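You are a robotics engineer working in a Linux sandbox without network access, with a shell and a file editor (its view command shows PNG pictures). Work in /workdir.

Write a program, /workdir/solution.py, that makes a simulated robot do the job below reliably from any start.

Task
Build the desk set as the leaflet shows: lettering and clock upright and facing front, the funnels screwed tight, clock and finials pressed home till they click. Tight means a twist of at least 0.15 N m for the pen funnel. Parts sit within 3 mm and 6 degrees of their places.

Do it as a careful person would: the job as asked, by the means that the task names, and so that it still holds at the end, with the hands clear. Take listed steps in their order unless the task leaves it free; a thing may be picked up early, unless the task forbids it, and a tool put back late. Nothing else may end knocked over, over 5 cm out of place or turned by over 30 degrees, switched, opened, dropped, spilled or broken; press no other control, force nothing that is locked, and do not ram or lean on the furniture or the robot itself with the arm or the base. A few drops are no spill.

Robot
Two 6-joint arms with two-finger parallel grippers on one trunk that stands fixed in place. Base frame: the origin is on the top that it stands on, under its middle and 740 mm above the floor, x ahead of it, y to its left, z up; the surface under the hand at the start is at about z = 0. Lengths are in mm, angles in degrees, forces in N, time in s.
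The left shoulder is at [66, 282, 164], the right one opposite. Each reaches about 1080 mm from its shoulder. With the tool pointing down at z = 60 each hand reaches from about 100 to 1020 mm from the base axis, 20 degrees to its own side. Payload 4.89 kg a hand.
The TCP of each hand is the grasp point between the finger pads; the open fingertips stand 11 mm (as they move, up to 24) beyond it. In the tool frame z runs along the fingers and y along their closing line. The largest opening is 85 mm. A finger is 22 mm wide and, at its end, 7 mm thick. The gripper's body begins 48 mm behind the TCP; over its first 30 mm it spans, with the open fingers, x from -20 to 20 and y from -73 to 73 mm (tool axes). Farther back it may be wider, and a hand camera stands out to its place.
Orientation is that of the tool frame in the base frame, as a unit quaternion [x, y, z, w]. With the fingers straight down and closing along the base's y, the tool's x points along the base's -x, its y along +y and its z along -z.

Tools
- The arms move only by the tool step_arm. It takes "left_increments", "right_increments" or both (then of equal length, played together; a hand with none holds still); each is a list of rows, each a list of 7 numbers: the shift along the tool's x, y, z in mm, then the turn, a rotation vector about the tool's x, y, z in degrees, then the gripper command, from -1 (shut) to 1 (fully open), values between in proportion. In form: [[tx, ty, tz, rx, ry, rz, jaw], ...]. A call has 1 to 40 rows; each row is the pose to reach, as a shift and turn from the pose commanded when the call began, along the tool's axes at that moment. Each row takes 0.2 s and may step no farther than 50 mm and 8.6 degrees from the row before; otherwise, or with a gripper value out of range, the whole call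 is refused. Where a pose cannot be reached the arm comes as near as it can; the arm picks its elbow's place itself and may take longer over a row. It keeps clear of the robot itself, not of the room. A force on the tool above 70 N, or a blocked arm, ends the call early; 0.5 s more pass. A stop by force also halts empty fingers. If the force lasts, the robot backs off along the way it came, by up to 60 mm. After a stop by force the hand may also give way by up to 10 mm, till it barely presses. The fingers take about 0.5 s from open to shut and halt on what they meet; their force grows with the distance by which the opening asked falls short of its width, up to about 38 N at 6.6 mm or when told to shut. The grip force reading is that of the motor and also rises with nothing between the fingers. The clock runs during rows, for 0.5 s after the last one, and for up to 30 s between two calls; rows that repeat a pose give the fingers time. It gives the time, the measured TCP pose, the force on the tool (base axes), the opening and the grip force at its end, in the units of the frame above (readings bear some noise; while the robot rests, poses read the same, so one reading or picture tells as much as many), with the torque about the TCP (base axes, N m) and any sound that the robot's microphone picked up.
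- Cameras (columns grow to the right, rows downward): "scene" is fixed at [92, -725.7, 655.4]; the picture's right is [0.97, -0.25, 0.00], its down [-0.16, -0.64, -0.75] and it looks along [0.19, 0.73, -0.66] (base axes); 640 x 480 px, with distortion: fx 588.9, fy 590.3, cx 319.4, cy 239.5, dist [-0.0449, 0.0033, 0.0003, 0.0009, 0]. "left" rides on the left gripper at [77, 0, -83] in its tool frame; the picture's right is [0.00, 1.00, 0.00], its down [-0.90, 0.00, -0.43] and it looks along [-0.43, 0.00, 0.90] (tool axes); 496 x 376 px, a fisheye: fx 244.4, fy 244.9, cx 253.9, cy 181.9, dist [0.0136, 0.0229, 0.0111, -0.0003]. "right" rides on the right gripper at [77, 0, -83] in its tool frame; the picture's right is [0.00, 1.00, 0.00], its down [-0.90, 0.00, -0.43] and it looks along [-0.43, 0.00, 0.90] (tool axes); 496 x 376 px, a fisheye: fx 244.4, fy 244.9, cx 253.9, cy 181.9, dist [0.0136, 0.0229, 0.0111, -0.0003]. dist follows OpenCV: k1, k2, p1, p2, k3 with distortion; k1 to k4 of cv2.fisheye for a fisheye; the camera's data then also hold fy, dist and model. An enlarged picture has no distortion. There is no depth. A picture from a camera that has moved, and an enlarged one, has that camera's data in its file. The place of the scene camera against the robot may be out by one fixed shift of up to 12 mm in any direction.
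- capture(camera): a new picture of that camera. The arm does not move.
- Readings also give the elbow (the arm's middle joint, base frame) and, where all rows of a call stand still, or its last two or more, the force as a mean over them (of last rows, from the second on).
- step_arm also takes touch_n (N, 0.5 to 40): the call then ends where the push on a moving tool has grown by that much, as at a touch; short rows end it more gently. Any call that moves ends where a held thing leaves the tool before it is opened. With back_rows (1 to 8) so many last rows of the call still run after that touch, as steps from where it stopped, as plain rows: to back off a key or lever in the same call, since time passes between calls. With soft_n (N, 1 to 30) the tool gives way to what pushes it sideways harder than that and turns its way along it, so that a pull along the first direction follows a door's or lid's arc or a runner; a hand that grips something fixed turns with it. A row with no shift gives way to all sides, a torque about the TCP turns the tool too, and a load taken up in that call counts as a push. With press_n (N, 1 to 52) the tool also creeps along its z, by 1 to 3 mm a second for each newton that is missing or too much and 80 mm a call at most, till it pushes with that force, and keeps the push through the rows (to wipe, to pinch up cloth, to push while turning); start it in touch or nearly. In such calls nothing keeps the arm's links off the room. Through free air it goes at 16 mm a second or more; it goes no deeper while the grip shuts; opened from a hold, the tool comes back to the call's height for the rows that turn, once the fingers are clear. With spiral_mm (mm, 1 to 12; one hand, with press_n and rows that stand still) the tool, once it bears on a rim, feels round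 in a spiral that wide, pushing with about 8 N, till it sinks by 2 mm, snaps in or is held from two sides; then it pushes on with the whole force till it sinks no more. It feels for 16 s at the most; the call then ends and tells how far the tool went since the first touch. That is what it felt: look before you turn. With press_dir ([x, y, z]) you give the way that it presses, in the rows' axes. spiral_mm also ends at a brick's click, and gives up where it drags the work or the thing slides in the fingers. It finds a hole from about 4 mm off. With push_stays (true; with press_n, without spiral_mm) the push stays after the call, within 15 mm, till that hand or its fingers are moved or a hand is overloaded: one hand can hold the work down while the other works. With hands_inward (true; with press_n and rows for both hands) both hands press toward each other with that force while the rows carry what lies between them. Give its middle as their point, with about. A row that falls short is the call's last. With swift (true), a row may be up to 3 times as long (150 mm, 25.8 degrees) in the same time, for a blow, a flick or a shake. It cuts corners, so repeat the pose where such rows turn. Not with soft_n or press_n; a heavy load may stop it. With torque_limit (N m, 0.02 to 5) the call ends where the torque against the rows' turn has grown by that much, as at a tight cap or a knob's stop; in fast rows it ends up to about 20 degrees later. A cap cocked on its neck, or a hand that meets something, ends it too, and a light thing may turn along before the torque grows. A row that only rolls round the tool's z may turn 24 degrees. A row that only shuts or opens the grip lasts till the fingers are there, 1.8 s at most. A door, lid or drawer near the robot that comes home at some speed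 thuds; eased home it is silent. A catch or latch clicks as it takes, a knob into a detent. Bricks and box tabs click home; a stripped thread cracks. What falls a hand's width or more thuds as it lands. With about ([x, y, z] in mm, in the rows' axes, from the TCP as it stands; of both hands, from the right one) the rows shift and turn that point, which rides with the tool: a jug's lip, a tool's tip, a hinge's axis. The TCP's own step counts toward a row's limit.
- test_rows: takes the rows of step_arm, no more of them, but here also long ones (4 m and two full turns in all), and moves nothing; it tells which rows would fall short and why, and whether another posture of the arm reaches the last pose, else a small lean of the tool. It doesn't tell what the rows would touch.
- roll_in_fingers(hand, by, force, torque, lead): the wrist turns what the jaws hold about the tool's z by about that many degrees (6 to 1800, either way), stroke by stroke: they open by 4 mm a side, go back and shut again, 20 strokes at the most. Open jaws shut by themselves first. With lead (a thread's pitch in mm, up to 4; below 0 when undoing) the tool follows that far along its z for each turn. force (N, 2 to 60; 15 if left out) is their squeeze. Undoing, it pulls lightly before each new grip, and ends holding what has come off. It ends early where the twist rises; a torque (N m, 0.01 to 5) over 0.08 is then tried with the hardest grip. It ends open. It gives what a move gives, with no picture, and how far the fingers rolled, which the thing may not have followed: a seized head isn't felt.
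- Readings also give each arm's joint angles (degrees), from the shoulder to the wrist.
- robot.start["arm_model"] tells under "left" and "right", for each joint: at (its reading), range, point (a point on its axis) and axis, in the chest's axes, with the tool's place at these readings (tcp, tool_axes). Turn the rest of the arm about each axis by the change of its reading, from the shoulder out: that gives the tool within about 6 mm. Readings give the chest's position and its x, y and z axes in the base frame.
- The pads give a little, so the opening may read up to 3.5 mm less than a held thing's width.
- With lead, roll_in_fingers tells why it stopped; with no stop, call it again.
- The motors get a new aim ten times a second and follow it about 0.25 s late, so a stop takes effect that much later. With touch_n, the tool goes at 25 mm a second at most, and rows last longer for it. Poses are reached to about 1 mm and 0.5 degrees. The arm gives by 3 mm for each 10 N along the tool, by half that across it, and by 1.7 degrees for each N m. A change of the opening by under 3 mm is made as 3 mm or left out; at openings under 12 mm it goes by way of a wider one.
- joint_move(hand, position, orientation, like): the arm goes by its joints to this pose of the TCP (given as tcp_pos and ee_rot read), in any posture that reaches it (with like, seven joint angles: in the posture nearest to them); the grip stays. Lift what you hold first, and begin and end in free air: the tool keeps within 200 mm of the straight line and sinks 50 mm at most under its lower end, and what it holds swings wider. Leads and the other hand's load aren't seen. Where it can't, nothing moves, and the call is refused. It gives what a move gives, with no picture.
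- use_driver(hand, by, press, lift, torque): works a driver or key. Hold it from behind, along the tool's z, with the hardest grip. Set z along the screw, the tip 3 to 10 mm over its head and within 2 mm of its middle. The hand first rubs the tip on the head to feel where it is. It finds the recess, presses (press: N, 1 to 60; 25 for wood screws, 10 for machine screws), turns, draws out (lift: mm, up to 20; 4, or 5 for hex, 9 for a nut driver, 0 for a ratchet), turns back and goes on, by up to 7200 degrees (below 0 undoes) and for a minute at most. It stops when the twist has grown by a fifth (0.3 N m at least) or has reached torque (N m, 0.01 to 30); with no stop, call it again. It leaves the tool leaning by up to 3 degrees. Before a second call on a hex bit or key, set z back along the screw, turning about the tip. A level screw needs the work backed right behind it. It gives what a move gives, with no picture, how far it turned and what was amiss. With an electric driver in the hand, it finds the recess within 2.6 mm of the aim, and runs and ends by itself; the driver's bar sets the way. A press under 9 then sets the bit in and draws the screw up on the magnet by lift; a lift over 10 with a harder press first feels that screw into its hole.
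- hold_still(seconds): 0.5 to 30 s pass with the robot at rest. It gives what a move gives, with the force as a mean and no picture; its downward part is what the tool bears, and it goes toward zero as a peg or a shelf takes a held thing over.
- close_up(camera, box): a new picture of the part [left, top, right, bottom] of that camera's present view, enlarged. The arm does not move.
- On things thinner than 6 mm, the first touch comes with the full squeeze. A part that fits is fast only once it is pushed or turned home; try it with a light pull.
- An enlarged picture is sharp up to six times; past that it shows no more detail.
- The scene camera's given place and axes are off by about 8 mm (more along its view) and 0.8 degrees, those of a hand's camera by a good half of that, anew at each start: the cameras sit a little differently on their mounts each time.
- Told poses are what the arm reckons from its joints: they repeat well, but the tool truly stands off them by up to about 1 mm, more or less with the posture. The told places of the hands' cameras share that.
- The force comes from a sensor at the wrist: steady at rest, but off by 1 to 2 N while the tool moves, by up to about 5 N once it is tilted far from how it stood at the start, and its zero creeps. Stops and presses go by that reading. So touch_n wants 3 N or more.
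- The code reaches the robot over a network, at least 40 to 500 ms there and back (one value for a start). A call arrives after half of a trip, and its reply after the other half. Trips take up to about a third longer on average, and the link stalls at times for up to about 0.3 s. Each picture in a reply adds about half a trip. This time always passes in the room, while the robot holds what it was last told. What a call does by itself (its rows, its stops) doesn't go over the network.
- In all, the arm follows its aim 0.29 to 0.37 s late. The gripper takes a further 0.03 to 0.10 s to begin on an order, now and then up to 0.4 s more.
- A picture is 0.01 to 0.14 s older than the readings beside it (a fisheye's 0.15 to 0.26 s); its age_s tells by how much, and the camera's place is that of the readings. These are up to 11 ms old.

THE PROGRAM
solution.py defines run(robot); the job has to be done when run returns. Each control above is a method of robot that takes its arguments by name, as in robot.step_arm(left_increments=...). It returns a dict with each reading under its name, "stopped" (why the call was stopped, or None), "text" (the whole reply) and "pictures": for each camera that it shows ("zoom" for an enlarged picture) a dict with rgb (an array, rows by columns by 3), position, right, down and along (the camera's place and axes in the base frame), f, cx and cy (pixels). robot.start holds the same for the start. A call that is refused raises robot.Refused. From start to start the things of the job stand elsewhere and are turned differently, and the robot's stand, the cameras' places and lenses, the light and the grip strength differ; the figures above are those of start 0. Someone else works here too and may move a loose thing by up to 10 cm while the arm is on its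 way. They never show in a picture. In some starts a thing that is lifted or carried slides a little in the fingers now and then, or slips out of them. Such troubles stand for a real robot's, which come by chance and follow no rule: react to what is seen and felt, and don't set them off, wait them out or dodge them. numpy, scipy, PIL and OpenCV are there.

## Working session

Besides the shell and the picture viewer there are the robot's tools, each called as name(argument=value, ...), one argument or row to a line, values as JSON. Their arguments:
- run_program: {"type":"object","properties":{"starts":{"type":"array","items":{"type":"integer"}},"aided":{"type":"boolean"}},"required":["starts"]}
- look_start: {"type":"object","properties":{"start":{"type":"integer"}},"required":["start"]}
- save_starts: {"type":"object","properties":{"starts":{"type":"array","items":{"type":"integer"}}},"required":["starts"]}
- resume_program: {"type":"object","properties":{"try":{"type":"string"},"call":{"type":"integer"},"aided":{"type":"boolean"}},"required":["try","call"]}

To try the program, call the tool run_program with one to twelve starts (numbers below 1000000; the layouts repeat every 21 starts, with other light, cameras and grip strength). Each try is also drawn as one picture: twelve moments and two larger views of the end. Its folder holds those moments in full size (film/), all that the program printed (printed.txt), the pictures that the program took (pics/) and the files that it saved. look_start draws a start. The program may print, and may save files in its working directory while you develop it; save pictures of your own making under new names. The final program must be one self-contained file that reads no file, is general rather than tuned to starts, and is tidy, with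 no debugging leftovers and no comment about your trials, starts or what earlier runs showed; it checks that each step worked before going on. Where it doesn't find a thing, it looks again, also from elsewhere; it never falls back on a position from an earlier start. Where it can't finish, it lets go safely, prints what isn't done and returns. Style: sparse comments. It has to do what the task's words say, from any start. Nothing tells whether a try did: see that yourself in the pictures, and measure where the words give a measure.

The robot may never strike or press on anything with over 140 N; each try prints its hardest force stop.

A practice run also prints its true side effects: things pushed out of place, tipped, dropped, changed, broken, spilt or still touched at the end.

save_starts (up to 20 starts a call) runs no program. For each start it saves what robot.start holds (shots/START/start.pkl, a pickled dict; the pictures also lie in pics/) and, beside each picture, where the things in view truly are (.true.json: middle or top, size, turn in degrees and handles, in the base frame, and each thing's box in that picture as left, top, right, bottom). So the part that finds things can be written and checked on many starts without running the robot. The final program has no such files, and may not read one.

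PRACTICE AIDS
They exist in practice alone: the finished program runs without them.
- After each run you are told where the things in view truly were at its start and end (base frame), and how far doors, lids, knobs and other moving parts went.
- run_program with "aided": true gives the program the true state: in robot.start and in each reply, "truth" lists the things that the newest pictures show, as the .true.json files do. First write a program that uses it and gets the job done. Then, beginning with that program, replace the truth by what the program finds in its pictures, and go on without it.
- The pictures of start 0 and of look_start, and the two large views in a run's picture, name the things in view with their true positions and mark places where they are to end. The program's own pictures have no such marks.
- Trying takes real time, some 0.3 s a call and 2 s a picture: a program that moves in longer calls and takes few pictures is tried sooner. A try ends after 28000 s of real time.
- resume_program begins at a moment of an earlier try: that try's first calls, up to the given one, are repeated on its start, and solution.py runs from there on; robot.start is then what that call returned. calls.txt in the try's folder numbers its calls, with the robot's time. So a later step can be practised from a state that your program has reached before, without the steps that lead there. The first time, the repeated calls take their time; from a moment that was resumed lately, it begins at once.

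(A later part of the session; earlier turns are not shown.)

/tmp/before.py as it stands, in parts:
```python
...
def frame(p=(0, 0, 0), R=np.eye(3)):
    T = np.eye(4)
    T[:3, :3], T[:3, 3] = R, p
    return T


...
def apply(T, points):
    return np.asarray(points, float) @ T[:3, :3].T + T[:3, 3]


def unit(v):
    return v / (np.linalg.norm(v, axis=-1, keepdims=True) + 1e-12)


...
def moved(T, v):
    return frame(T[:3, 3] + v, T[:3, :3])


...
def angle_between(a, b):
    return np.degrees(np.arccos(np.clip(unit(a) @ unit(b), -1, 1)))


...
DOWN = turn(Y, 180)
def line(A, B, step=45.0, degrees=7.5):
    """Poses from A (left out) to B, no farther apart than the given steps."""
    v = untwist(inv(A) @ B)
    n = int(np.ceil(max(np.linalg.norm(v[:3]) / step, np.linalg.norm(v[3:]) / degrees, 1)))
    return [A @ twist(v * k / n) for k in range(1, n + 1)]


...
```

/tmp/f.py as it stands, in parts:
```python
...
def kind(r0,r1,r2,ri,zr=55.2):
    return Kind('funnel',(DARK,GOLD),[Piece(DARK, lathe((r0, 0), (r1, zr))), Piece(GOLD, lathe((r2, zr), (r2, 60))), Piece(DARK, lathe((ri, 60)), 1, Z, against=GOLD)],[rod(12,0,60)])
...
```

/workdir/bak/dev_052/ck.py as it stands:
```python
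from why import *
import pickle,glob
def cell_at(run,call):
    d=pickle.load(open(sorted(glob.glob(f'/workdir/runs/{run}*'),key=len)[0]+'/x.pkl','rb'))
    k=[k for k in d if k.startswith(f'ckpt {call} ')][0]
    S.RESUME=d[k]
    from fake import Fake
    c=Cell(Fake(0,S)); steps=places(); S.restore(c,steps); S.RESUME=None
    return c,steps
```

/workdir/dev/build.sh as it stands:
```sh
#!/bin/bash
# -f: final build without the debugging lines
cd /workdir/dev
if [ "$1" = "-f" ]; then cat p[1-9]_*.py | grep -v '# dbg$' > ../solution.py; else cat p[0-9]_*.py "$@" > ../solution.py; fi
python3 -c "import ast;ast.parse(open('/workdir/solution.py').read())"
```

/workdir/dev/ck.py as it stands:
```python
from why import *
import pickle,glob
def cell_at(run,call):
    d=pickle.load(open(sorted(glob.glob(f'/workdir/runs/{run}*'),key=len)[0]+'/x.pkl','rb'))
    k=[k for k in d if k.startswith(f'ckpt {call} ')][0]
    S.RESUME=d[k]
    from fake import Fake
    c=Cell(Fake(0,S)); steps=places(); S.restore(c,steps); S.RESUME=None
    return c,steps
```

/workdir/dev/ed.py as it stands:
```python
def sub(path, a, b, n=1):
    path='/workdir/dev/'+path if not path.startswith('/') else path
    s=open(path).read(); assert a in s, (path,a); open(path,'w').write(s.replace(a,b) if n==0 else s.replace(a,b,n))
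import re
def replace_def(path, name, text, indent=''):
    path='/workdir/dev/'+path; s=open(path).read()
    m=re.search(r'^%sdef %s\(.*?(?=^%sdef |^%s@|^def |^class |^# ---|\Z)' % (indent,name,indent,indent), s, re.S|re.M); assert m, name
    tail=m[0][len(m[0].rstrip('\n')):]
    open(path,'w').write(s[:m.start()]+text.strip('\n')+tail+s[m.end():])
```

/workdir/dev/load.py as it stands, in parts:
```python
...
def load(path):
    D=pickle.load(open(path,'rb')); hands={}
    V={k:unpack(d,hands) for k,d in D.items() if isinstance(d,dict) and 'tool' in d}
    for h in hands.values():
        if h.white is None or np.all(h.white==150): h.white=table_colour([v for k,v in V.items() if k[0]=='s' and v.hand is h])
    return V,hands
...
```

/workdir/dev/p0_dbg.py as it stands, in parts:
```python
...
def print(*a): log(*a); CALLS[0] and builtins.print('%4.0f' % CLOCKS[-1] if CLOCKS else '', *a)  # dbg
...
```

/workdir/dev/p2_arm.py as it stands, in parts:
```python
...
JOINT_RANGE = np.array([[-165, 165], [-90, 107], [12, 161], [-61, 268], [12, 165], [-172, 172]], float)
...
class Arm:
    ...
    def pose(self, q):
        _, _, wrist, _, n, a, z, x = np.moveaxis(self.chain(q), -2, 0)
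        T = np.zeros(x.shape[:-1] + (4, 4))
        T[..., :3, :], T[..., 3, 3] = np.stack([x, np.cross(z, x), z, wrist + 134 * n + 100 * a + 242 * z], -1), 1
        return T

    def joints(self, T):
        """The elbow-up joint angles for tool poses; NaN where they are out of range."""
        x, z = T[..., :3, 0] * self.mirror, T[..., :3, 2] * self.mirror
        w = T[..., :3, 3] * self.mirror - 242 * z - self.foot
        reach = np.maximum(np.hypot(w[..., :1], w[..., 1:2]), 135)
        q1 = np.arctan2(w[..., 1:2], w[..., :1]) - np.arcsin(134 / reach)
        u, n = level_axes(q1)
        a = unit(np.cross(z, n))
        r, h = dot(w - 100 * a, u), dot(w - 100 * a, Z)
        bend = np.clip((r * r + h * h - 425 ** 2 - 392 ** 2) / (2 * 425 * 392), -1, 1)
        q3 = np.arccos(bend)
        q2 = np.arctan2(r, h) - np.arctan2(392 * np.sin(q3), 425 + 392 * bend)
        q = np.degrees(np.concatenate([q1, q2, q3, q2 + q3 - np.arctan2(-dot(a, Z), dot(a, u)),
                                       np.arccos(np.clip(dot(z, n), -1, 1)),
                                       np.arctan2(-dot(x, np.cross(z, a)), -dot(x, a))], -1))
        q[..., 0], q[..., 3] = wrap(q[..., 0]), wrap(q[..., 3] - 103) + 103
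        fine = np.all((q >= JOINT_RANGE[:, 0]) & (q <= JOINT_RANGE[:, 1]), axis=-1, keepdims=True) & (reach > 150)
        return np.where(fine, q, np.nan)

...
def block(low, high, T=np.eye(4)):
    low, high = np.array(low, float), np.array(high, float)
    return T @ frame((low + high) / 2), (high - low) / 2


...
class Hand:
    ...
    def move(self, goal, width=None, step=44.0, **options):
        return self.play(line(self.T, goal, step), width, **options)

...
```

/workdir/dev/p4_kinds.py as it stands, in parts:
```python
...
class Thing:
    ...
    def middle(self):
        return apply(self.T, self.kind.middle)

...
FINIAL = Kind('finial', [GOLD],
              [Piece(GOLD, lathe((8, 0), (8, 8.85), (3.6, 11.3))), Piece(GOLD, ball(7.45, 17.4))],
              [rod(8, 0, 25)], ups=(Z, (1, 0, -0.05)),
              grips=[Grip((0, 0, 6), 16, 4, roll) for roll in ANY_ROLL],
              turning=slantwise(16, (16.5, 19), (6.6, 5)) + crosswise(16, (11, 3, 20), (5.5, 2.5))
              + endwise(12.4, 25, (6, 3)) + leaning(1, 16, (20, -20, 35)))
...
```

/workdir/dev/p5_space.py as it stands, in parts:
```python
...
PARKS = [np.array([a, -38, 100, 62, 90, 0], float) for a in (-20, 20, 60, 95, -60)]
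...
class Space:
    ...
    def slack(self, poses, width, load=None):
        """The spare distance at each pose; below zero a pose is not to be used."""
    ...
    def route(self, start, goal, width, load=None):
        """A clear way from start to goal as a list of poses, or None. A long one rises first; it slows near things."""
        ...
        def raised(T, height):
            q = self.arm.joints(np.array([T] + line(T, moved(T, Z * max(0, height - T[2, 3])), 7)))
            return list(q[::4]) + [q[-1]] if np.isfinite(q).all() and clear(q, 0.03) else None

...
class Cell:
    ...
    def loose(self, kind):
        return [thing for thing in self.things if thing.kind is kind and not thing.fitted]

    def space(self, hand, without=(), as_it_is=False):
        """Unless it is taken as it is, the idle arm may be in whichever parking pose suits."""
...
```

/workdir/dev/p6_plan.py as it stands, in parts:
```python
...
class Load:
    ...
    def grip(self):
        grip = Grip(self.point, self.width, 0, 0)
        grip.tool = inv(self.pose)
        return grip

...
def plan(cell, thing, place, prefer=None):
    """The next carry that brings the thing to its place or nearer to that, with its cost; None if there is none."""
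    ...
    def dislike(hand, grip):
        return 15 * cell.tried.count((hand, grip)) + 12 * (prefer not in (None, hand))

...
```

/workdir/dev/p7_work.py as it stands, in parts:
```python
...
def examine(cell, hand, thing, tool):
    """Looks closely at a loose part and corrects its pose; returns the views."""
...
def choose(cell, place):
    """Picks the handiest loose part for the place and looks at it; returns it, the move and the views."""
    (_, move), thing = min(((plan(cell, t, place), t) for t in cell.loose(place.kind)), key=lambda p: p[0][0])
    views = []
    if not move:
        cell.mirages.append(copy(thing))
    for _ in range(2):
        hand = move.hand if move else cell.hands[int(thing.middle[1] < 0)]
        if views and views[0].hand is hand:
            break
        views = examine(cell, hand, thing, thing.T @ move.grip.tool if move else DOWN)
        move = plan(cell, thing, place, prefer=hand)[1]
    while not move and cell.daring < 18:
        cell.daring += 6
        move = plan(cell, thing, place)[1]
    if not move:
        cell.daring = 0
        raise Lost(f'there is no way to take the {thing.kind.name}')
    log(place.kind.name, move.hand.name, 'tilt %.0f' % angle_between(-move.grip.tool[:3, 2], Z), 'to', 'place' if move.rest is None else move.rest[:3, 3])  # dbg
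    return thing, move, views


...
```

```bash
cd /workdir; grep -l -i "leant\|FORCE" runs/059_*/log.txt; awk '$1>=560' runs/059_start91/log.txt | cut -c1-190 | grep -v "base \[\|host" | head -50; echo; awk '$1>=700' runs/059_start89/log.txt | sed 's/found \[(.base.*\(.finial., [^)]*\).*missing/found \1 missing/' | cut -c1-190 | grep -v "base \[\|host\|verify" | head -70
```

```text
 560   pre-grasp [ 0.05 -0.12 -0.14 -0.01  0.05 -0.01]
 565   feel  left 0.60 off [-0.09  0.32 -0.6   0.09  0.04  0.17] F [-0.2  0.2  1.2] snap
 567   width 15.2 30.8 F [-0.2 -0.3  2.4]
 569 ckpt 237 held finial
 574   load [-0.3  -0.12 -0.13  0.   -0.    0.  ] shares [1.  0.9 8. ] 15.2
 579   feel  left 0.49 off [-0.13 -0.06 -0.47  0.51  0.07  0.05] F [ 1.3 -0.3  2.7] snap
 582 ckpt 243 finial
 600   examined finial right [0.94] [0.74 1.48 1.05]
 600   at [ 231.75 -290.22   24.43] axis [ 0. -0.  1.] yaw 10.3 True
 614   examined finial left [0.99] [-0.17 -1.36 -0.12]
 614   at [ 231.52 -291.59   24.41] axis [ 0. -0.  1.] yaw 12.9 True
 614 finial left tilt 0 to place
 617   pre-grasp [-0.15 -0.02 -0.18  0.    0.09  0.71]
 622   feel  left -0.31 off [ 0.2   0.2   0.32 -0.04 -0.19  0.04] F [ 0.  -0.6  1.4] snap
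 624   width 15.6 30.7 F [ 0.  -0.6  1.5]
 627 ckpt 260 held finial
 633   load [0.14 0.05 0.04 0.03 0.   0.  ] shares [1.  0.9 8. ] 15.6
 636   above [ 0.58 -0.47 -0.16  0.25  0.22 -0.2 ] push -0.8
 638   above [-0.84  0.17  0.04 -0.28 -0.08 -0.2 ] push -0.2
 640   slid None False short 1.06 [-0.92  0.05 -1.06 -0.19  0.05 -0.2 ] F [-0.3 -0.3  9. ] 
 643     reply heard snap
 643   press None [-0.56 -0.48  2.04 -0.19  0.05 -0.2 ] [-2.8  1.8 21.8] snap
 647   verify finial [ 0.47  0.37  0.87 -0.65 -0.56  0.55] share 0.89 cover 0.61
 647 ckpt 272 finial
 659   examined finial left [1.0, 1.0, 1.0, 1.0] [-0.12 -0.36  0.7 ]
 659   at [ 494.13 -368.54    7.88] axis [-0.94 -0.34 -0.05] yaw -160.6 True
 659 finial left tilt 45 to [ 494. -368.    0.]
 678 Trying again: no clear way for the left hand.
 678 ckpt 283 finial
 735 Trying again: no clear way for the left hand.
 735 ckpt 302 finial
 792 Trying again: no clear way for the left hand.
 792 ckpt 321 finial
 849 Trying again: no clear way for the left hand.
 849 ckpt 340 finial
 906 Trying again: no clear way for the left hand.
 906 ckpt 359 finial
 963 Trying again: no clear way for the left hand.
 963 ckpt 378 finial
1020 Trying again: no clear way for the left hand.
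1020 ckpt 397 finial
1077 Trying again: no clear way for the left hand.
1077 Not done: finial, rosette, rosette, funnel, funnel, pen, pen.

 705     reply the left tool went since the first touch [1.9, 0.2, 0.0]
 705   slid None True short 3.60 [ 1.84  0.08 -3.6  -0.   -0.11  1.09] F [-0.7  0.3  8.7] 
 707     reply heard snap
 707   press None [ 3.05  0.87 -1.9  -0.35 -0.22  0.4 ] [-1.8  0.8 20.8] snap
 712 ckpt 312 finial
 732   examined finial left [1.0, 1.0, 1.0, 1.0] [1.62 0.37 0.75]
 732   at [ 171.54 -382.85   19.6 ] axis [-0.28  0.96 -0.05] yaw 106.4 True
 751   examined finial right [0.99, 0.99, 0.99, 0.99] [-0.13  0.59 -0.58]
 751   at [ 171.41 -382.24   19.76] axis [-0.28  0.96 -0.05] yaw 106.1 True
 751 finial left tilt 90 to [ 451.5  -308.03    8.43]
 766   pre-grasp [ 0.06  0.05 -0.44  0.01  0.17  0.01]
 766     balks left [66.7, 49.3, 64.9, 114.2, 69.8, -97.6] row 4, 5, 6 (row 4: the arm would meet the robot's body; short by 7.0 mm and 0.0 degrees; 
 766 Trying again: the left arm can't take the finial that way.
 766 ckpt 330 finial
 787   examined finial left [0.99, 0.99, 0.99, 0.99] [-0.12  0.22 -0.86]
 787   at [ 171.43 -382.46   19.79] axis [-0.28  0.96 -0.05] yaw 106.4 True
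 787 finial left tilt 90 to [ 453.65 -363.76    8.43]
 793   pre-grasp [-0.09 -0.04 -0.12 -0.01  0.11  0.  ]
 797   feel  left 0.38 off [-0.63 -0.47 -0.4   0.27  0.11 -0.08] F [ 0.8 -0.3  0.8] snap
 799   width 24.8 29.8 F [ 0.6 -0.6  1. ]
 802 ckpt 343 held finial
 807   load [ 0.35  0.49  0.28  0.03 -0.   -0.02] shares [0.97 0.9  8.  ] 24.8
 811   feel  left 0.49 off [ 0.5  -0.03 -0.25  0.1   0.15 -0.13] F [ 1.2 -1.6  2.9] snap
 815 ckpt 349 finial
 833   examined finial left [1.0, 0.99, 1.0, 1.0] [ 0.63  0.07 -0.71]
 833   at [ 442.95 -368.16    7.54] axis [-0.94 -0.34 -0.05] yaw -160.0 True
 833 finial left tilt 45 to [ 442. -368.    0.]
 841   pre-grasp [-0.2  -0.02  0.2   0.1   0.11  0.  ]
 846   feel  left 0.30 off [ 0.5  -0.12 -0.32  0.33 -0.11  0.2 ] F [ 0.9  0.3 -1. ] snap
 848   width 15.2 29.8 F [ 1.   0.4 -0.9]
 850 ckpt 362 held finial
 858     reply heard thud
 858 Trying again: the finial slipped.
 895 found 'finial', 672, -315, 6 missing []
 895 ckpt 394 finial
 895 Trying again: the right hand finds no place to look from.
 961 found 'finial', 681, -422, 8 missing []
 961 ckpt 426 finial
1001   examined finial right [0.99, 1.0, 1.0, 1.0] [1.14 0.93 0.54]
1001   at [ 682.51 -421.24    8.07] axis [-0.97 -0.25 -0.05] yaw -165.4 True
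1001 Trying again: there is no way to take the finial.
1041 found 'finial', 671, -315, 8 missing []
1041 ckpt 462 finial
1041 Trying again: the right hand finds no place to look from.
1105 found [('base', 216, -79, 19), ('rack', 272, 158, 18), ('pen', 345, 190, 81), ('pen', 350, 136, 81), ('board', 244, -331, 6), ("neighbour's work", 264, -524, 18), ("neighbour's work", 2
1166 found 'finial', 682, -423, 6 missing []
1166 ckpt 526 finial
1215   examined finial right [0.99, 0.99, 1.0, 1.0] [0.47 1.78 2.12]
1215   at [ 682.35 -421.32    8.01] axis [-0.97 -0.25 -0.05] yaw -165.4 True
1215 Trying again: there is no way to take the finial.
1255 found [('base', 216, -79, 19), ('rack', 272, 158, 18), ('pen', 345, 190, 81), ('pen', 350, 136, 81), ('board', 244, -331, 6), ("neighbour's work", 272, 648, 18), ("neighbour's work", 26
1317 found 'finial', 682, -423, 5 missing []
1317 ckpt 596 finial
1399   examined finial right [0.99, 1.0, 1.0, 0.99] [0.15 1.85 2.88]
1399   at [ 682.54 -421.31    8.06] axis [-0.97 -0.25 -0.05] yaw -165.3 True
1399 Trying again: there is no way to take the finial.
1441 found [('base', 216, -80, 19), ('rack', 272, 158, 18), ('pen', 345, 190, 81), ('pen', 350, 136, 81), ('board', 244, -331, 6), ("neighbour's work", 268, -520, 18), ("neighbour's work", 2
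1502 found [('base', 214, -80, 20), ('rack', 272, 158, 18), ('pen', 345, 190, 81), ('pen', 350, 136, 81), ('board', 245, -334, 6), ("neighbour's work", 268, -524, 18), ("neighbour's work", 2
1502 ckpt 673 finial
1547 Trying again: no finial is to be seen.
1552 Not done: finial, rosette, rosette, funnel, funnel, pen, pen.
```

```bash
cd /workdir; cat dev/p5_space.py
```

```text
# ---------------------------------------------------------------- keeping clear

PARKS = [np.array([a, -38, 100, 62, 90, 0], float) for a in (-20, 20, 60, 95, -60)]
BODY_GAP, FOREARM_GAP, TRUNK_GAP, ARM_GAP = 25.0, 32.0, 13.0, 28.0
LEVERS = np.array([9, 9, 7, 5, 4.5, 1.8])
TRAVEL_GAP = 15.0
UNSEEN = [block((-300, -900, 0), (430, 900, 160)), block((430, -900, 0), (900, 900, 270))]


def arm_beads(hand, q, width=OPEN):
    gripper = np.vstack([PALM, finger_beads(width)[::6]])
    return np.concatenate([hand.arm.links(q), carried(hand.arm.pose(q), gripper)], -2)


class Space:
    """Judges stacks of poses of one hand against the room, the trunk and both arms."""

    def __init__(self, cell, hand, blocks, others):
        self.arm, self.refused, self.blocks, self.others = hand.arm, hand.refused, blocks, others
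        self.body, self.daring = cell.body(), cell.daring

    def gaps(self, q, T, width, load):
        links, palm, near = self.arm.links(q), carried(T, PALM), finger_beads(width)
        near = carried(T, near if load is None else np.vstack([near, load]))
        room = np.minimum(block_gap(self.blocks + self.body, near) - 0.4,
                          block_gap(self.blocks, np.concatenate([palm, (links + BULK)[:, 15:]], 1)) - 6)
        gripper = np.concatenate([palm, near[:, near[0, :, 3] > 5][:, ::2]], 1)
        moving = np.concatenate([gripper, links[:, 6:]], 1)
        own = [block_gap(TRUNK, moving) - TRUNK_GAP,
               gap_between(np.concatenate([gripper, links[:, WRIST]], 1), links[:, UPPER]) - BODY_GAP,
               gap_between(np.concatenate([gripper, links[:, -3:]], 1), links[:, FORE]) - FOREARM_GAP,
               np.max([gap_between(moving, other) for other in self.others], 0) - ARM_GAP]
        shunned = [np.linalg.norm((q - posture) * LEVERS, axis=1) - 20 for posture in self.refused]
        return room, np.min([np.min(own, 0) + self.daring, *shunned], 0)

    def slack(self, poses, width, load=None):
        """The spare distance at each pose; below zero a pose is not to be used."""
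        T = np.reshape(poses, (-1, 4, 4))
        q = self.arm.joints(T)
        least = np.full(len(T), -99.0)
        reached = np.flatnonzero(~np.isnan(q[:, 0]))
        for k in range(0, len(reached), 200):
            some = reached[k:k + 200]
            least[some] = np.minimum(*self.gaps(q[some], T[some], width, load))
        return least.reshape(np.shape(poses)[:-2])

    def swing(self, qa, qb, step):
        return np.linspace(qa, qb, int(np.linalg.norm((qb - qa) * LEVERS) / step) + 2)

    def route(self, start, goal, width, load=None):
        """A clear way from start to goal as a list of poses, or None. A long one rises first; it slows near things."""
        ends = np.array([start, goal])
        q_ends = self.arm.joints(ends)
        if np.isnan(q_ends).any():
            return None
        room_ends, own_ends = self.gaps(q_ends, ends, width, load)

        def clear(q, widening):
            away = np.linalg.norm((q[:, None] - q_ends) * LEVERS, axis=2)
            some = (away.min(1) < 200) | (np.arange(len(q)) % 3 == (len(q) - 1) % 3)
            room, own = self.gaps(q[some], self.arm.pose(q[some]), width, load)
            wanted = np.minimum(np.minimum(room_ends, 3) - 1 + widening * away[some], TRAVEL_GAP).min(1)
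            return np.all(room >= wanted) and np.all(own >= np.minimum(own_ends - 2 + 0.03 * away[some], 0).min(1))

        def joined(qa, qb):
            return clear(self.swing(qa, qb, 8), 0.08)

        def raised(T, height):
            q = self.arm.joints(np.array([T] + line(T, moved(T, Z * max(0, height - T[2, 3])), 7)))
            return list(q[::4]) + [q[-1]] if np.isfinite(q).all() and clear(q, 0.03) else None

        span = np.linalg.norm((q_ends[0] - q_ends[1]) * LEVERS)
        stops = None
        heights = ((0, 150, 210, 270, 340) if span < 330 else
                   (210, 270, 150, 340, 0) if load is None else (110, 160, 210, 270, 340, 0))
        for height in heights:
            out, back = raised(start, height), raised(goal, height)
            if out and back and joined(out[-1], back[-1]):
                stops = out + back[::-1]
                break
        if stops is None:
            out, back = (next(filter(None, (raised(T, h) for h in (270, 210, 150))), [q]) for T, q in zip(ends, q_ends))
            middle = search(out[-1], back[-1], joined)
            if middle is None:
                return None
            stops = out + middle + back[::-1]
        fine = np.concatenate([self.swing(a, b, 8) for a, b in zip(stops, stops[1:])])
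        poses, way = self.arm.pose(fine), [start]
        strides = minimum_filter1d(np.clip(2.2 * self.gaps(fine, poses, width, load)[0], 12, 46), 9)
        for here, ahead, stride in zip(poses, poses[1:], strides):
            if len(line(way[-1], ahead, stride)) > 1:
                way.append(here)
        return way[1:] + [goal]


def search(qa, qb, joined):
    """Stops between two postures, found by growing a tree from each; None if the trees don't meet."""
    draw = np.random.default_rng(0)
    trees = [[qa]], [[qb]]

    def nearest(tree, q):
        return min(tree, key=lambda branch: np.linalg.norm((branch[-1] - q) * LEVERS))

    for k in range(500):
        aim = qa + (qb - qa) * draw.random() + draw.normal(0, [25, 22, 25, 30, 18, 50]) + [0, -5, -12, -15, 0, 0]
        aim = np.clip(aim, JOINT_RANGE[:, 0] + 3, JOINT_RANGE[:, 1] - 3)
        branch = nearest(trees[k % 2], aim)
        way = aim - branch[-1]
        q = branch[-1] + way * min(1, draw.uniform(60, 400) / np.linalg.norm(way * LEVERS))
        if not joined(branch[-1], q):
            continue
        trees[k % 2].append(branch + [q])
        other = nearest(trees[1 - k % 2], q)
        if joined(q, other[-1]):
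            path = (branch + [q] + other[::-1])[::1 - 2 * (k % 2)]
            stops = [path.pop(0)]
            while path:
                skip = next(i for i in range(len(path) - 1, -1, -1) if i == 0 or joined(stops[-1], path[i]))
                stops, path = stops + [path[skip]], path[skip + 1:]
            return stops
    return None


class Cell:
    """Both hands and what is known to stand round them."""

    def __init__(self, robot):
        self.robot = robot
        self.hands = [Hand(robot, 'left'), Hand(robot, 'right')]
        self.base, self.things, self.fixed = None, [], UNSEEN
        self.tried, self.mirages, self.daring = [], [], 0

    def other(self, hand):
        return self.hands[hand is self.hands[0]]

    def body(self, radius=77):
        """The trunk and the feet of both arms."""
        return TRUNK + [rod(radius, 0, 235, *(hand.arm.foot * hand.arm.mirror)[:2]) for hand in self.hands]

    def loose(self, kind):
        return [thing for thing in self.things if thing.kind is kind and not thing.fitted]

    def space(self, hand, without=(), as_it_is=False):
        """Unless it is taken as it is, the idle arm may be in whichever parking pose suits."""
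        skip = list(without) + [h.held.thing for h in self.hands if h.held]
        blocks = [TABLE, WALL] + self.fixed + [b for t in self.things if t not in skip for b in t.blocks()]
        idle = self.other(hand)
        others = ([arm_beads(idle, idle.q, idle.width)] if as_it_is
                  else [arm_beads(idle, q) for q in PARKS[::2] + PARKS[3:4]])
        return Space(self, hand, blocks, others)

    def drive(self, hand, goal, width=None):
        """Takes the hand to the goal while the other one stays; False if no way is found.

        It first rises, if need be, to where the fingers have room to go to their new width.
        """
        space, width = self.space(hand, as_it_is=True), hand.asked if width is None else width
        if width != hand.asked:
            sweep = np.vstack([finger_beads(w) for w in np.linspace(hand.asked, width, 5)])
            lifts = (moved(hand.T, height * Z) for height in (0, 25, 50, 90, 140))
            roomy = next((T for T in lifts if block_gap(space.blocks, carried(T, sweep)) > 8), None)
            if roomy is None or roomy[2, 3] > hand.T[2, 3] and not self.drive(hand, roomy):
                return False
        way = space.route(hand.T, goal, *((hand.held.width, hand.held.beads()) if hand.held else (width,)))
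        why = way and hand.play([hand.T] * (width != hand.asked) + way, width)
        if why:
            raise Trouble(f'the {hand.name} hand was stopped on its way: {why}')
        return bool(way)

    def park(self, hand, postures):
        return any(self.drive(hand, hand.arm.pose(q)) for q in postures)

    def travel(self, hand, goal, width=None, then=()):
        """Takes the hand to the goal, first parking the other arm clear of it and of the poses that follow."""
        idle = self.other(hand)
        postures = hand.arm.joints(np.array([goal, *then]))
        if np.isnan(postures).any():
            raise Trouble('a pose is out of reach')
        mine = arm_beads(hand, postures).reshape(-1, 4)

        def room(q):
            return min(gap_between(mine, arm_beads(idle, q)), 70)

        if idle.T[2, 3] > 400 and room(idle.q) >= min(50, max(map(room, PARKS)) - 3) and self.drive(hand, goal, width):
            return
        for again in (False, True):
            for q in sorted(PARKS, key=room, reverse=True)[:3]:
                if room(q) > ARM_GAP - 3 and self.drive(idle, idle.arm.pose(q)) and self.drive(hand, goal, width):
                    return
            if not again:
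                self.park(hand, PARKS[:2])
        raise Trouble(f'no clear way for the {hand.name} hand')
```

View /workdir/runs/059_start91/film.png

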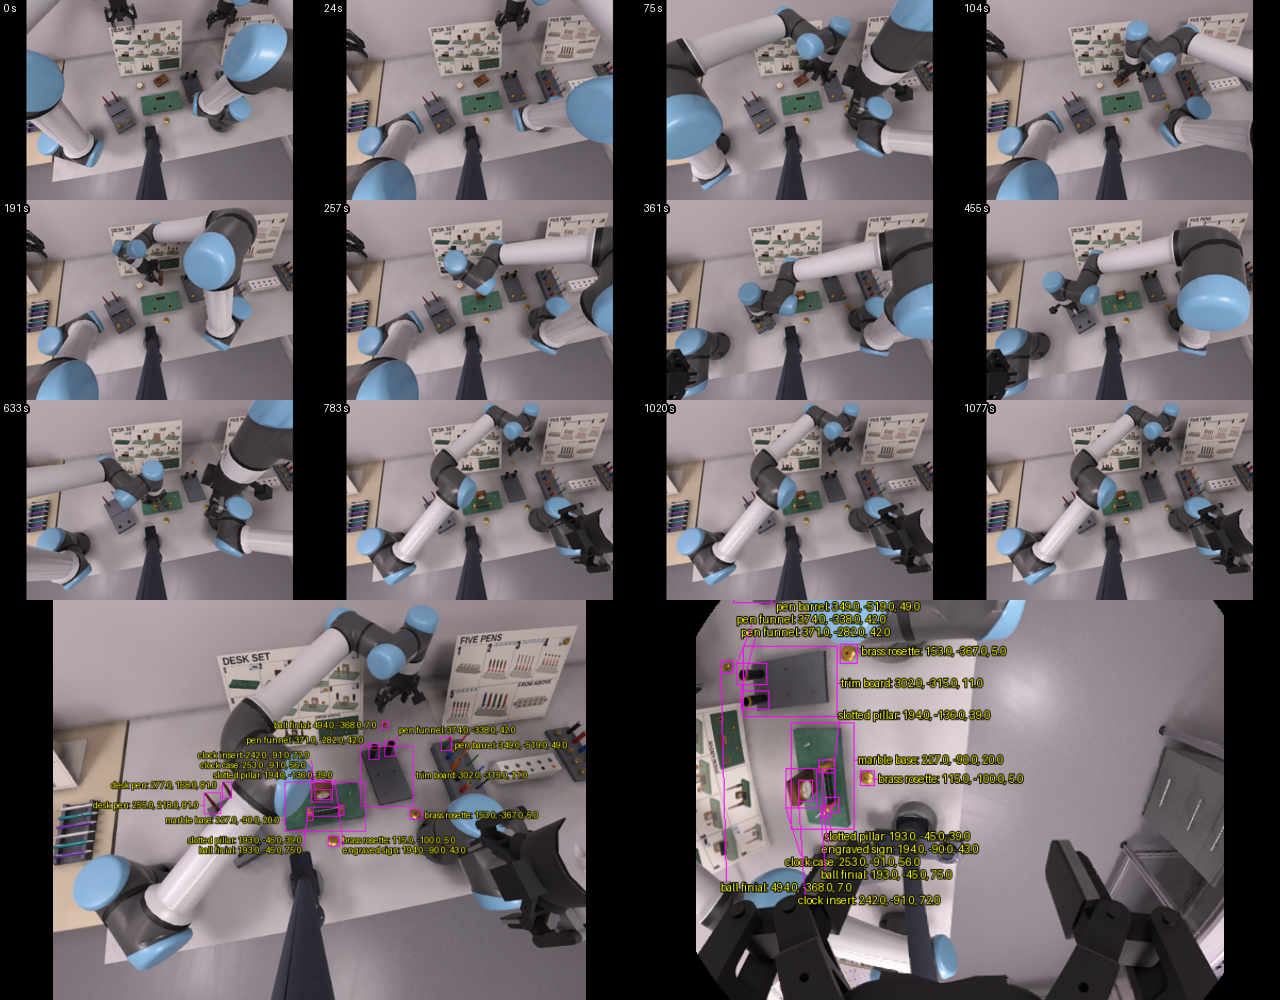

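```bash
cd /workdir; sed -n 270,304p runs/059_start91/calls.txt | cut -c1-100; cat dev/fake.py; ls runs/059_start91/pics | tail -4; awk '$1>=520 && $1<=580' runs/059_start91/log.txt | cut -c1-170 | grep -v "base \[\|host"
```

```text
270 645.5 s step_arm
271 647.3 s step_arm
272 647.6 s close_up
273 651.9 s step_arm
274 656.6 s step_arm
275 656.9 s close_up
276 659.2 s step_arm
277 659.5 s close_up
278 664.4 s step_arm
279 667.0 s step_arm
280 669.4 s step_arm
281 673.0 s step_arm
282 675.7 s step_arm
283 678.1 s step_arm
284 683.4 s step_arm
285 685.6 s step_arm
286 688.3 s step_arm
287 690.9 s step_arm
288 694.7 s step_arm
289 697.4 s step_arm
290 700.0 s step_arm
291 703.8 s step_arm
292 706.5 s step_arm
293 709.1 s step_arm
294 712.9 s step_arm
295 715.6 s step_arm
296 718.2 s step_arm
297 720.9 s step_arm
298 723.5 s step_arm
299 726.0 s step_arm
300 729.6 s step_arm
301 732.2 s step_arm
302 734.6 s step_arm
303 740.2 s step_arm
304 742.5 s step_arm
import pickle,numpy as np
from scipy.spatial.transform import Rotation
class Fake:
    """kinematic stand-in for offline planning tests"""
    class Refused(Exception): pass
    def __init__(s,n,S):
        s.start=pickle.load(open(f'/workdir/shots/{n}/start.pkl','rb')); s.S=S; s.r=dict(s.start); s.calls=0; s.rows=0
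        s.arms={k:S.Arm(s.start['arm_model'][k]['point'][0]) for k in('left','right')}
    def step_arm(s,**kw):
        S=s.S; r=dict(s.r); s.calls+=1
        for k in('left','right'):
            rows=kw.get(k+'_increments')
            if not rows: continue
            assert len(rows)<=40; s.rows+=len(rows)
            T=S.frame(r[k+'_tcp_pos'],Rotation.from_quat(r[k+'_ee_rot']).as_matrix()); A=T
            for row in rows:
                B=T@S.twist(np.array(row[:6])); v=S.untwist(S.inv(A)@B)
                assert np.linalg.norm(v[:3])<=50 and np.linalg.norm(v[3:])<=8.6,v
                A=B; q=s.arms[k].joints(B); assert q is not None
            r[k+'_tcp_pos']=list(B[:3,3]); r[k+'_ee_rot']=list(Rotation.from_matrix(B[:3,:3]).as_quat())
            r[k+'_joint angles']=list(np.insert(q,2,0)); r[k+'_gripper_width']=42.5*(row[6]+1)
        s.r=r; return r
315_zoom.json
315_zoom.png
317_zoom.json
317_zoom.png
 530 ckpt 224 finial
 553   examined finial left [1.0, 1.0, 1.0, 1.0] [ 0.51 -1.91 -0.84]
 553   at [ 226.09 -363.32   19.58] axis [-0.28  0.96 -0.05] yaw 106.4 True
 553 finial left tilt 70 to [ 505.65 -363.76    8.43]
 560   pre-grasp [ 0.05 -0.12 -0.14 -0.01  0.05 -0.01]
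 565   feel  left 0.60 off [-0.09  0.32 -0.6   0.09  0.04  0.17] F [-0.2  0.2  1.2] snap
 567   width 15.2 30.8 F [-0.2 -0.3  2.4]
 569 ckpt 237 held finial
 574   load [-0.3  -0.12 -0.13  0.   -0.    0.  ] shares [1.  0.9 8. ] 15.2
 579   feel  left 0.49 off [-0.13 -0.06 -0.47  0.51  0.07  0.05] F [ 1.3 -0.3  2.7] snap
```

```bash
cd /workdir; cat > /tmp/t.py <<'E'
from ck import *
c,steps=cell_at('059_start91',283)
d=pickle.load(open('/workdir/runs/059_start91/x.pkl','rb'))
ks=[k for k in d if 'tool' in d[k]][-3:]
h=c.hands[0]
for k in ks:
    T=d[k]['tool']; print(k,d[k]['name'],T[:3,3],h.arm.joints(T))
    old=S.JOINT_RANGE.copy(); S.JOINT_RANGE[:,0]-=10; S.JOINT_RANGE[:,1]+=10; print(h.arm.joints(T), c.space(h).slack(T,85)); S.JOINT_RANGE[:]=old
print([ (j['range']) if isinstance(j,dict) else j for j in [c.robot.start['arm_model']['left']]])
E
./py /tmp/t.py; grep -n "JOINT_RANGE" dev/p*.py
```

```text
 062 finial done left [194.02 -45.64 102.64] [ 58.04   7.7  120.1  127.63  90.29  73.63]
 [ 58.04   7.7  120.1  127.63  90.29  73.63] 16.117961608581197
 063 finial left [ 542.15 -350.94   99.67] [ 54.58  67.74  23.47  96.97 109.33  73.33]
 [ 54.58  67.74  23.47  96.97 109.33  73.33] 15.72784765390002
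 064 finial left [ 495.03 -368.74  112.11] [nan nan nan nan nan nan]
 [52.59 71.65 10.07 81.6  90.09 72.29] 26.708012572770954
 [[[-170.0, 170.0], [-95.0, 112.0], [0.0, 0.0], [2.0, 164.0], [-66.0, 273.0], [-170.0, 170.0], [-175.0, 175.0]]]
dev/p2_arm.py:6:JOINT_RANGE = np.array([[-165, 165], [-90, 107], [12, 161], [-61, 268], [12, 165], [-172, 172]], float)
dev/p2_arm.py:107:        fine = np.all((q >= JOINT_RANGE[:, 0]) & (q <= JOINT_RANGE[:, 1]), axis=-1, keepdims=True) & (reach > 150)
dev/p5_space.py:108:        aim = np.clip(aim, JOINT_RANGE[:, 0] + 3, JOINT_RANGE[:, 1] - 3)
dev/p6_plan.py:93:        limit = np.minimum(q - JOINT_RANGE[:, 0], JOINT_RANGE[:, 1] - q).min(1)
dev/p6_plan.py:158:    limit = np.minimum(q - JOINT_RANGE[:, 0], JOINT_RANGE[:, 1] - q).min(1)
```

```bash
cd /workdir; python3 - <<'E'
import sys; sys.path.insert(0,'dev')
from ed import *
sub('p2_arm.py','''    def joints(self, T):
        """The elbow-up joint angles for tool poses; NaN where they are out of range."""''','''    def joints(self, T, anyhow=False):
        """The elbow-up joint angles for tool poses; unless wanted anyhow, NaN where they are out of range."""''')
sub('p2_arm.py',"return np.where(fine, q, np.nan)","return np.where(fine | anyhow, q, np.nan)")
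sub('p5_space.py',"        q_ends = self.arm.joints(ends)\n","        q_ends = np.array([self.arm.joints(start, anyhow=True), self.arm.joints(goal)])\n")
sub('p5_space.py','''        def raised(T, height):
            q = self.arm.joints(np.array([T] + line(T, moved(T, Z * max(0, height - T[2, 3])), 7)))
''','''        def raised(end, height):
            rise = height - ends[end, 2, 3]
            q = q_ends[end, None]
            if rise > 0:
                q = np.vstack([q, self.arm.joints(np.array(line(ends[end], moved(ends[end], rise * Z), 7)))])
''')
sub('p5_space.py',"out, back = raised(start, height), raised(goal, height)","out, back = raised(0, height), raised(1, height)")
sub('p5_space.py',"out, back = (next(filter(None, (raised(T, h) for h in (270, 210, 150))), [q]) for T, q in zip(ends, q_ends))","out, back = (next(filter(None, (raised(end, h) for h in (270, 210, 150))), [q_ends[end]]) for end in (0, 1))")
E
dev/build.sh; cat > /tmp/t.py <<'E'
from ck import *
c,steps=cell_at('059_start91',283)
d=pickle.load(open('/workdir/runs/059_start91/x.pkl','rb'))
T=d['064 finial left']['tool']
h=c.hands[0]
sp=c.space(h)
for g in [h.arm.pose(PARKS[0]), d['063 finial left']['tool'], d['062 finial done']['tool']]:
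    w=sp.route(T,g,85); print(w and len(w), w and h.arm.joints(np.array(w),True)[:4,2])
c,steps=cell_at('059_start89',462)
c,steps=cell_at('059_start89',526)
th=c.loose(FINIAL)[0]
th.T=frame(np.array([682.5,-421.3,8.05])-th.kind.middle[2]*unit(np.array([-.97,-.25,-.05])),np.c_[unit(np.cross(np.cross([-.97,-.25,-.05],Z),[-.97,-.25,-.05])), unit(np.cross([-.97,-.25,-.05],Z)),unit(np.array([-.97,-.25,-.05]))])
print(np.linalg.det(th.T[:3,:3]), apply(th.T,FINIAL.points)[:,0].max(), [(t.kind.name,t.middle.round()) for t in c.things if t.kind.fixture])
pl=[p for p in steps if p.kind is FINIAL and not p.thing][0]
for x in (685,690,696,705):
    S.WALL=block((x,-2000,0),(2000,2000,2000))
    cost,m=plan(c,th,pl); print(x,cost,m and (m.hand.name,angle_between(-m.grip.tool[:3,2],Z)))
E
./py /tmp/t.py; grep -n "WALL" dev/p*.py
```

```text
dev/p2_arm.py:155:TABLE, WALL = block((-2000, -2000, -500), (2000, 2000, 0)), block((685, -2000, 0), (2000, 2000, 2000))
dev/p5_space.py:151:        blocks = [TABLE, WALL] + self.fixed + [b for t in self.things if t not in skip for b in t.blocks()]Traceback (most recent call last):
  File "/tmp/t.py", line 4, in <module>
    T=d['064 finial left']['tool']
      ~^^^^^^^^^^^^^^^^^^^
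KeyError: '064 finial left'
```

View /workdir/runs/059_start89/film.png

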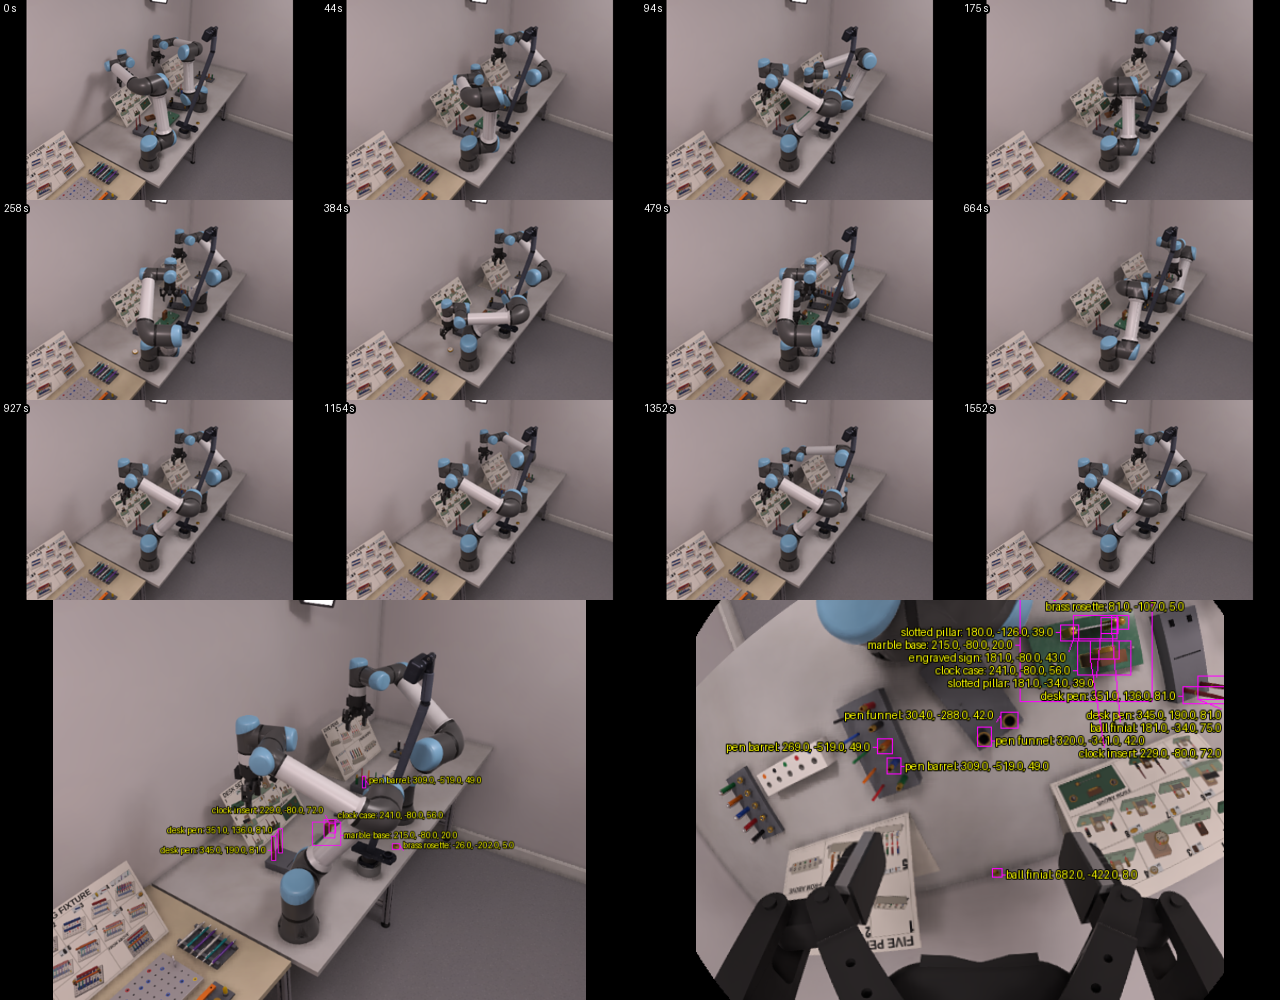

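```bash
cd /workdir; sed -i "s/d\['064 finial left'\]/d['064 finial']/; s/d\['063 finial left'\]/d['063 finial']/" /tmp/t.py; ./py /tmp/t.py
```

```text
 25 [11.51 12.95 14.4  15.84]
 3 [14.76 19.45 23.47]
 16 [19.59 29.1  37.82 46.54]
 0.999999999997009 696.5402705302957 [('base', array([214., -80.,  19.])), ('rack', array([272., 158.,  18.])), ('board', array([ 245., -334.,    6.])), ("neighbour's work", array([ 264., -524.,   18.])), ("neighbour's work", array([276., 652.,  18.])), ('leaflet', array([ 499., -148.,   42.]))]
 685 inf None
 690 inf None
 696 inf None
 705 inf None
```

```bash
cd /workdir; python3 - <<'E'
import sys; sys.path.insert(0,'dev')
from ed import *
sub('p6_plan.py',"        return 15 * cell.tried.count((hand, grip)) + 12 * (prefer not in (None, hand))","        return sum(4 + 11 * (g is grip) for h, g in cell.tried if h is hand) + 12 * (prefer not in (None, hand))")
sub('p7_work.py',"""        views = examine(cell, hand, thing, thing.T @ move.grip.tool if move else DOWN)
""","""        cell.tried.append((hand, None))
        views = examine(cell, hand, thing, thing.T @ move.grip.tool if move else DOWN)
        cell.tried.pop()
""")
E
dev/build.sh; grep -n "tried" dev/p*.py
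```

```text
dev/p4_tfind.py:189:        tried = sorted((centred(view, like, probe, T, scenes[view]) for T in guesses_at(kind, view, uv, things)),
dev/p4_tfind.py:191:        scored = [(agreement(t, views, scenes), t) for t in (Thing(kind, T) for score, T in tried[:8] if score > 0.3)]
dev/p5_space.py:136:        self.tried, self.mirages, self.daring = [], [], 0
dev/p6_plan.py:255:        return sum(4 + 11 * (g is grip) for h, g in cell.tried if h is hand) + 12 * (prefer not in (None, hand))
dev/p7_work.py:229:    cell.tried.append((hand, grip))
dev/p7_work.py:772:        cell.tried.append((hand, None))
dev/p7_work.py:774:        cell.tried.pop()
dev/p7_work.py:819:        cell.tried.clear()
dev/p7_work.py:822:        del cell.tried[len(cell.tried) - (hand is None):]
```

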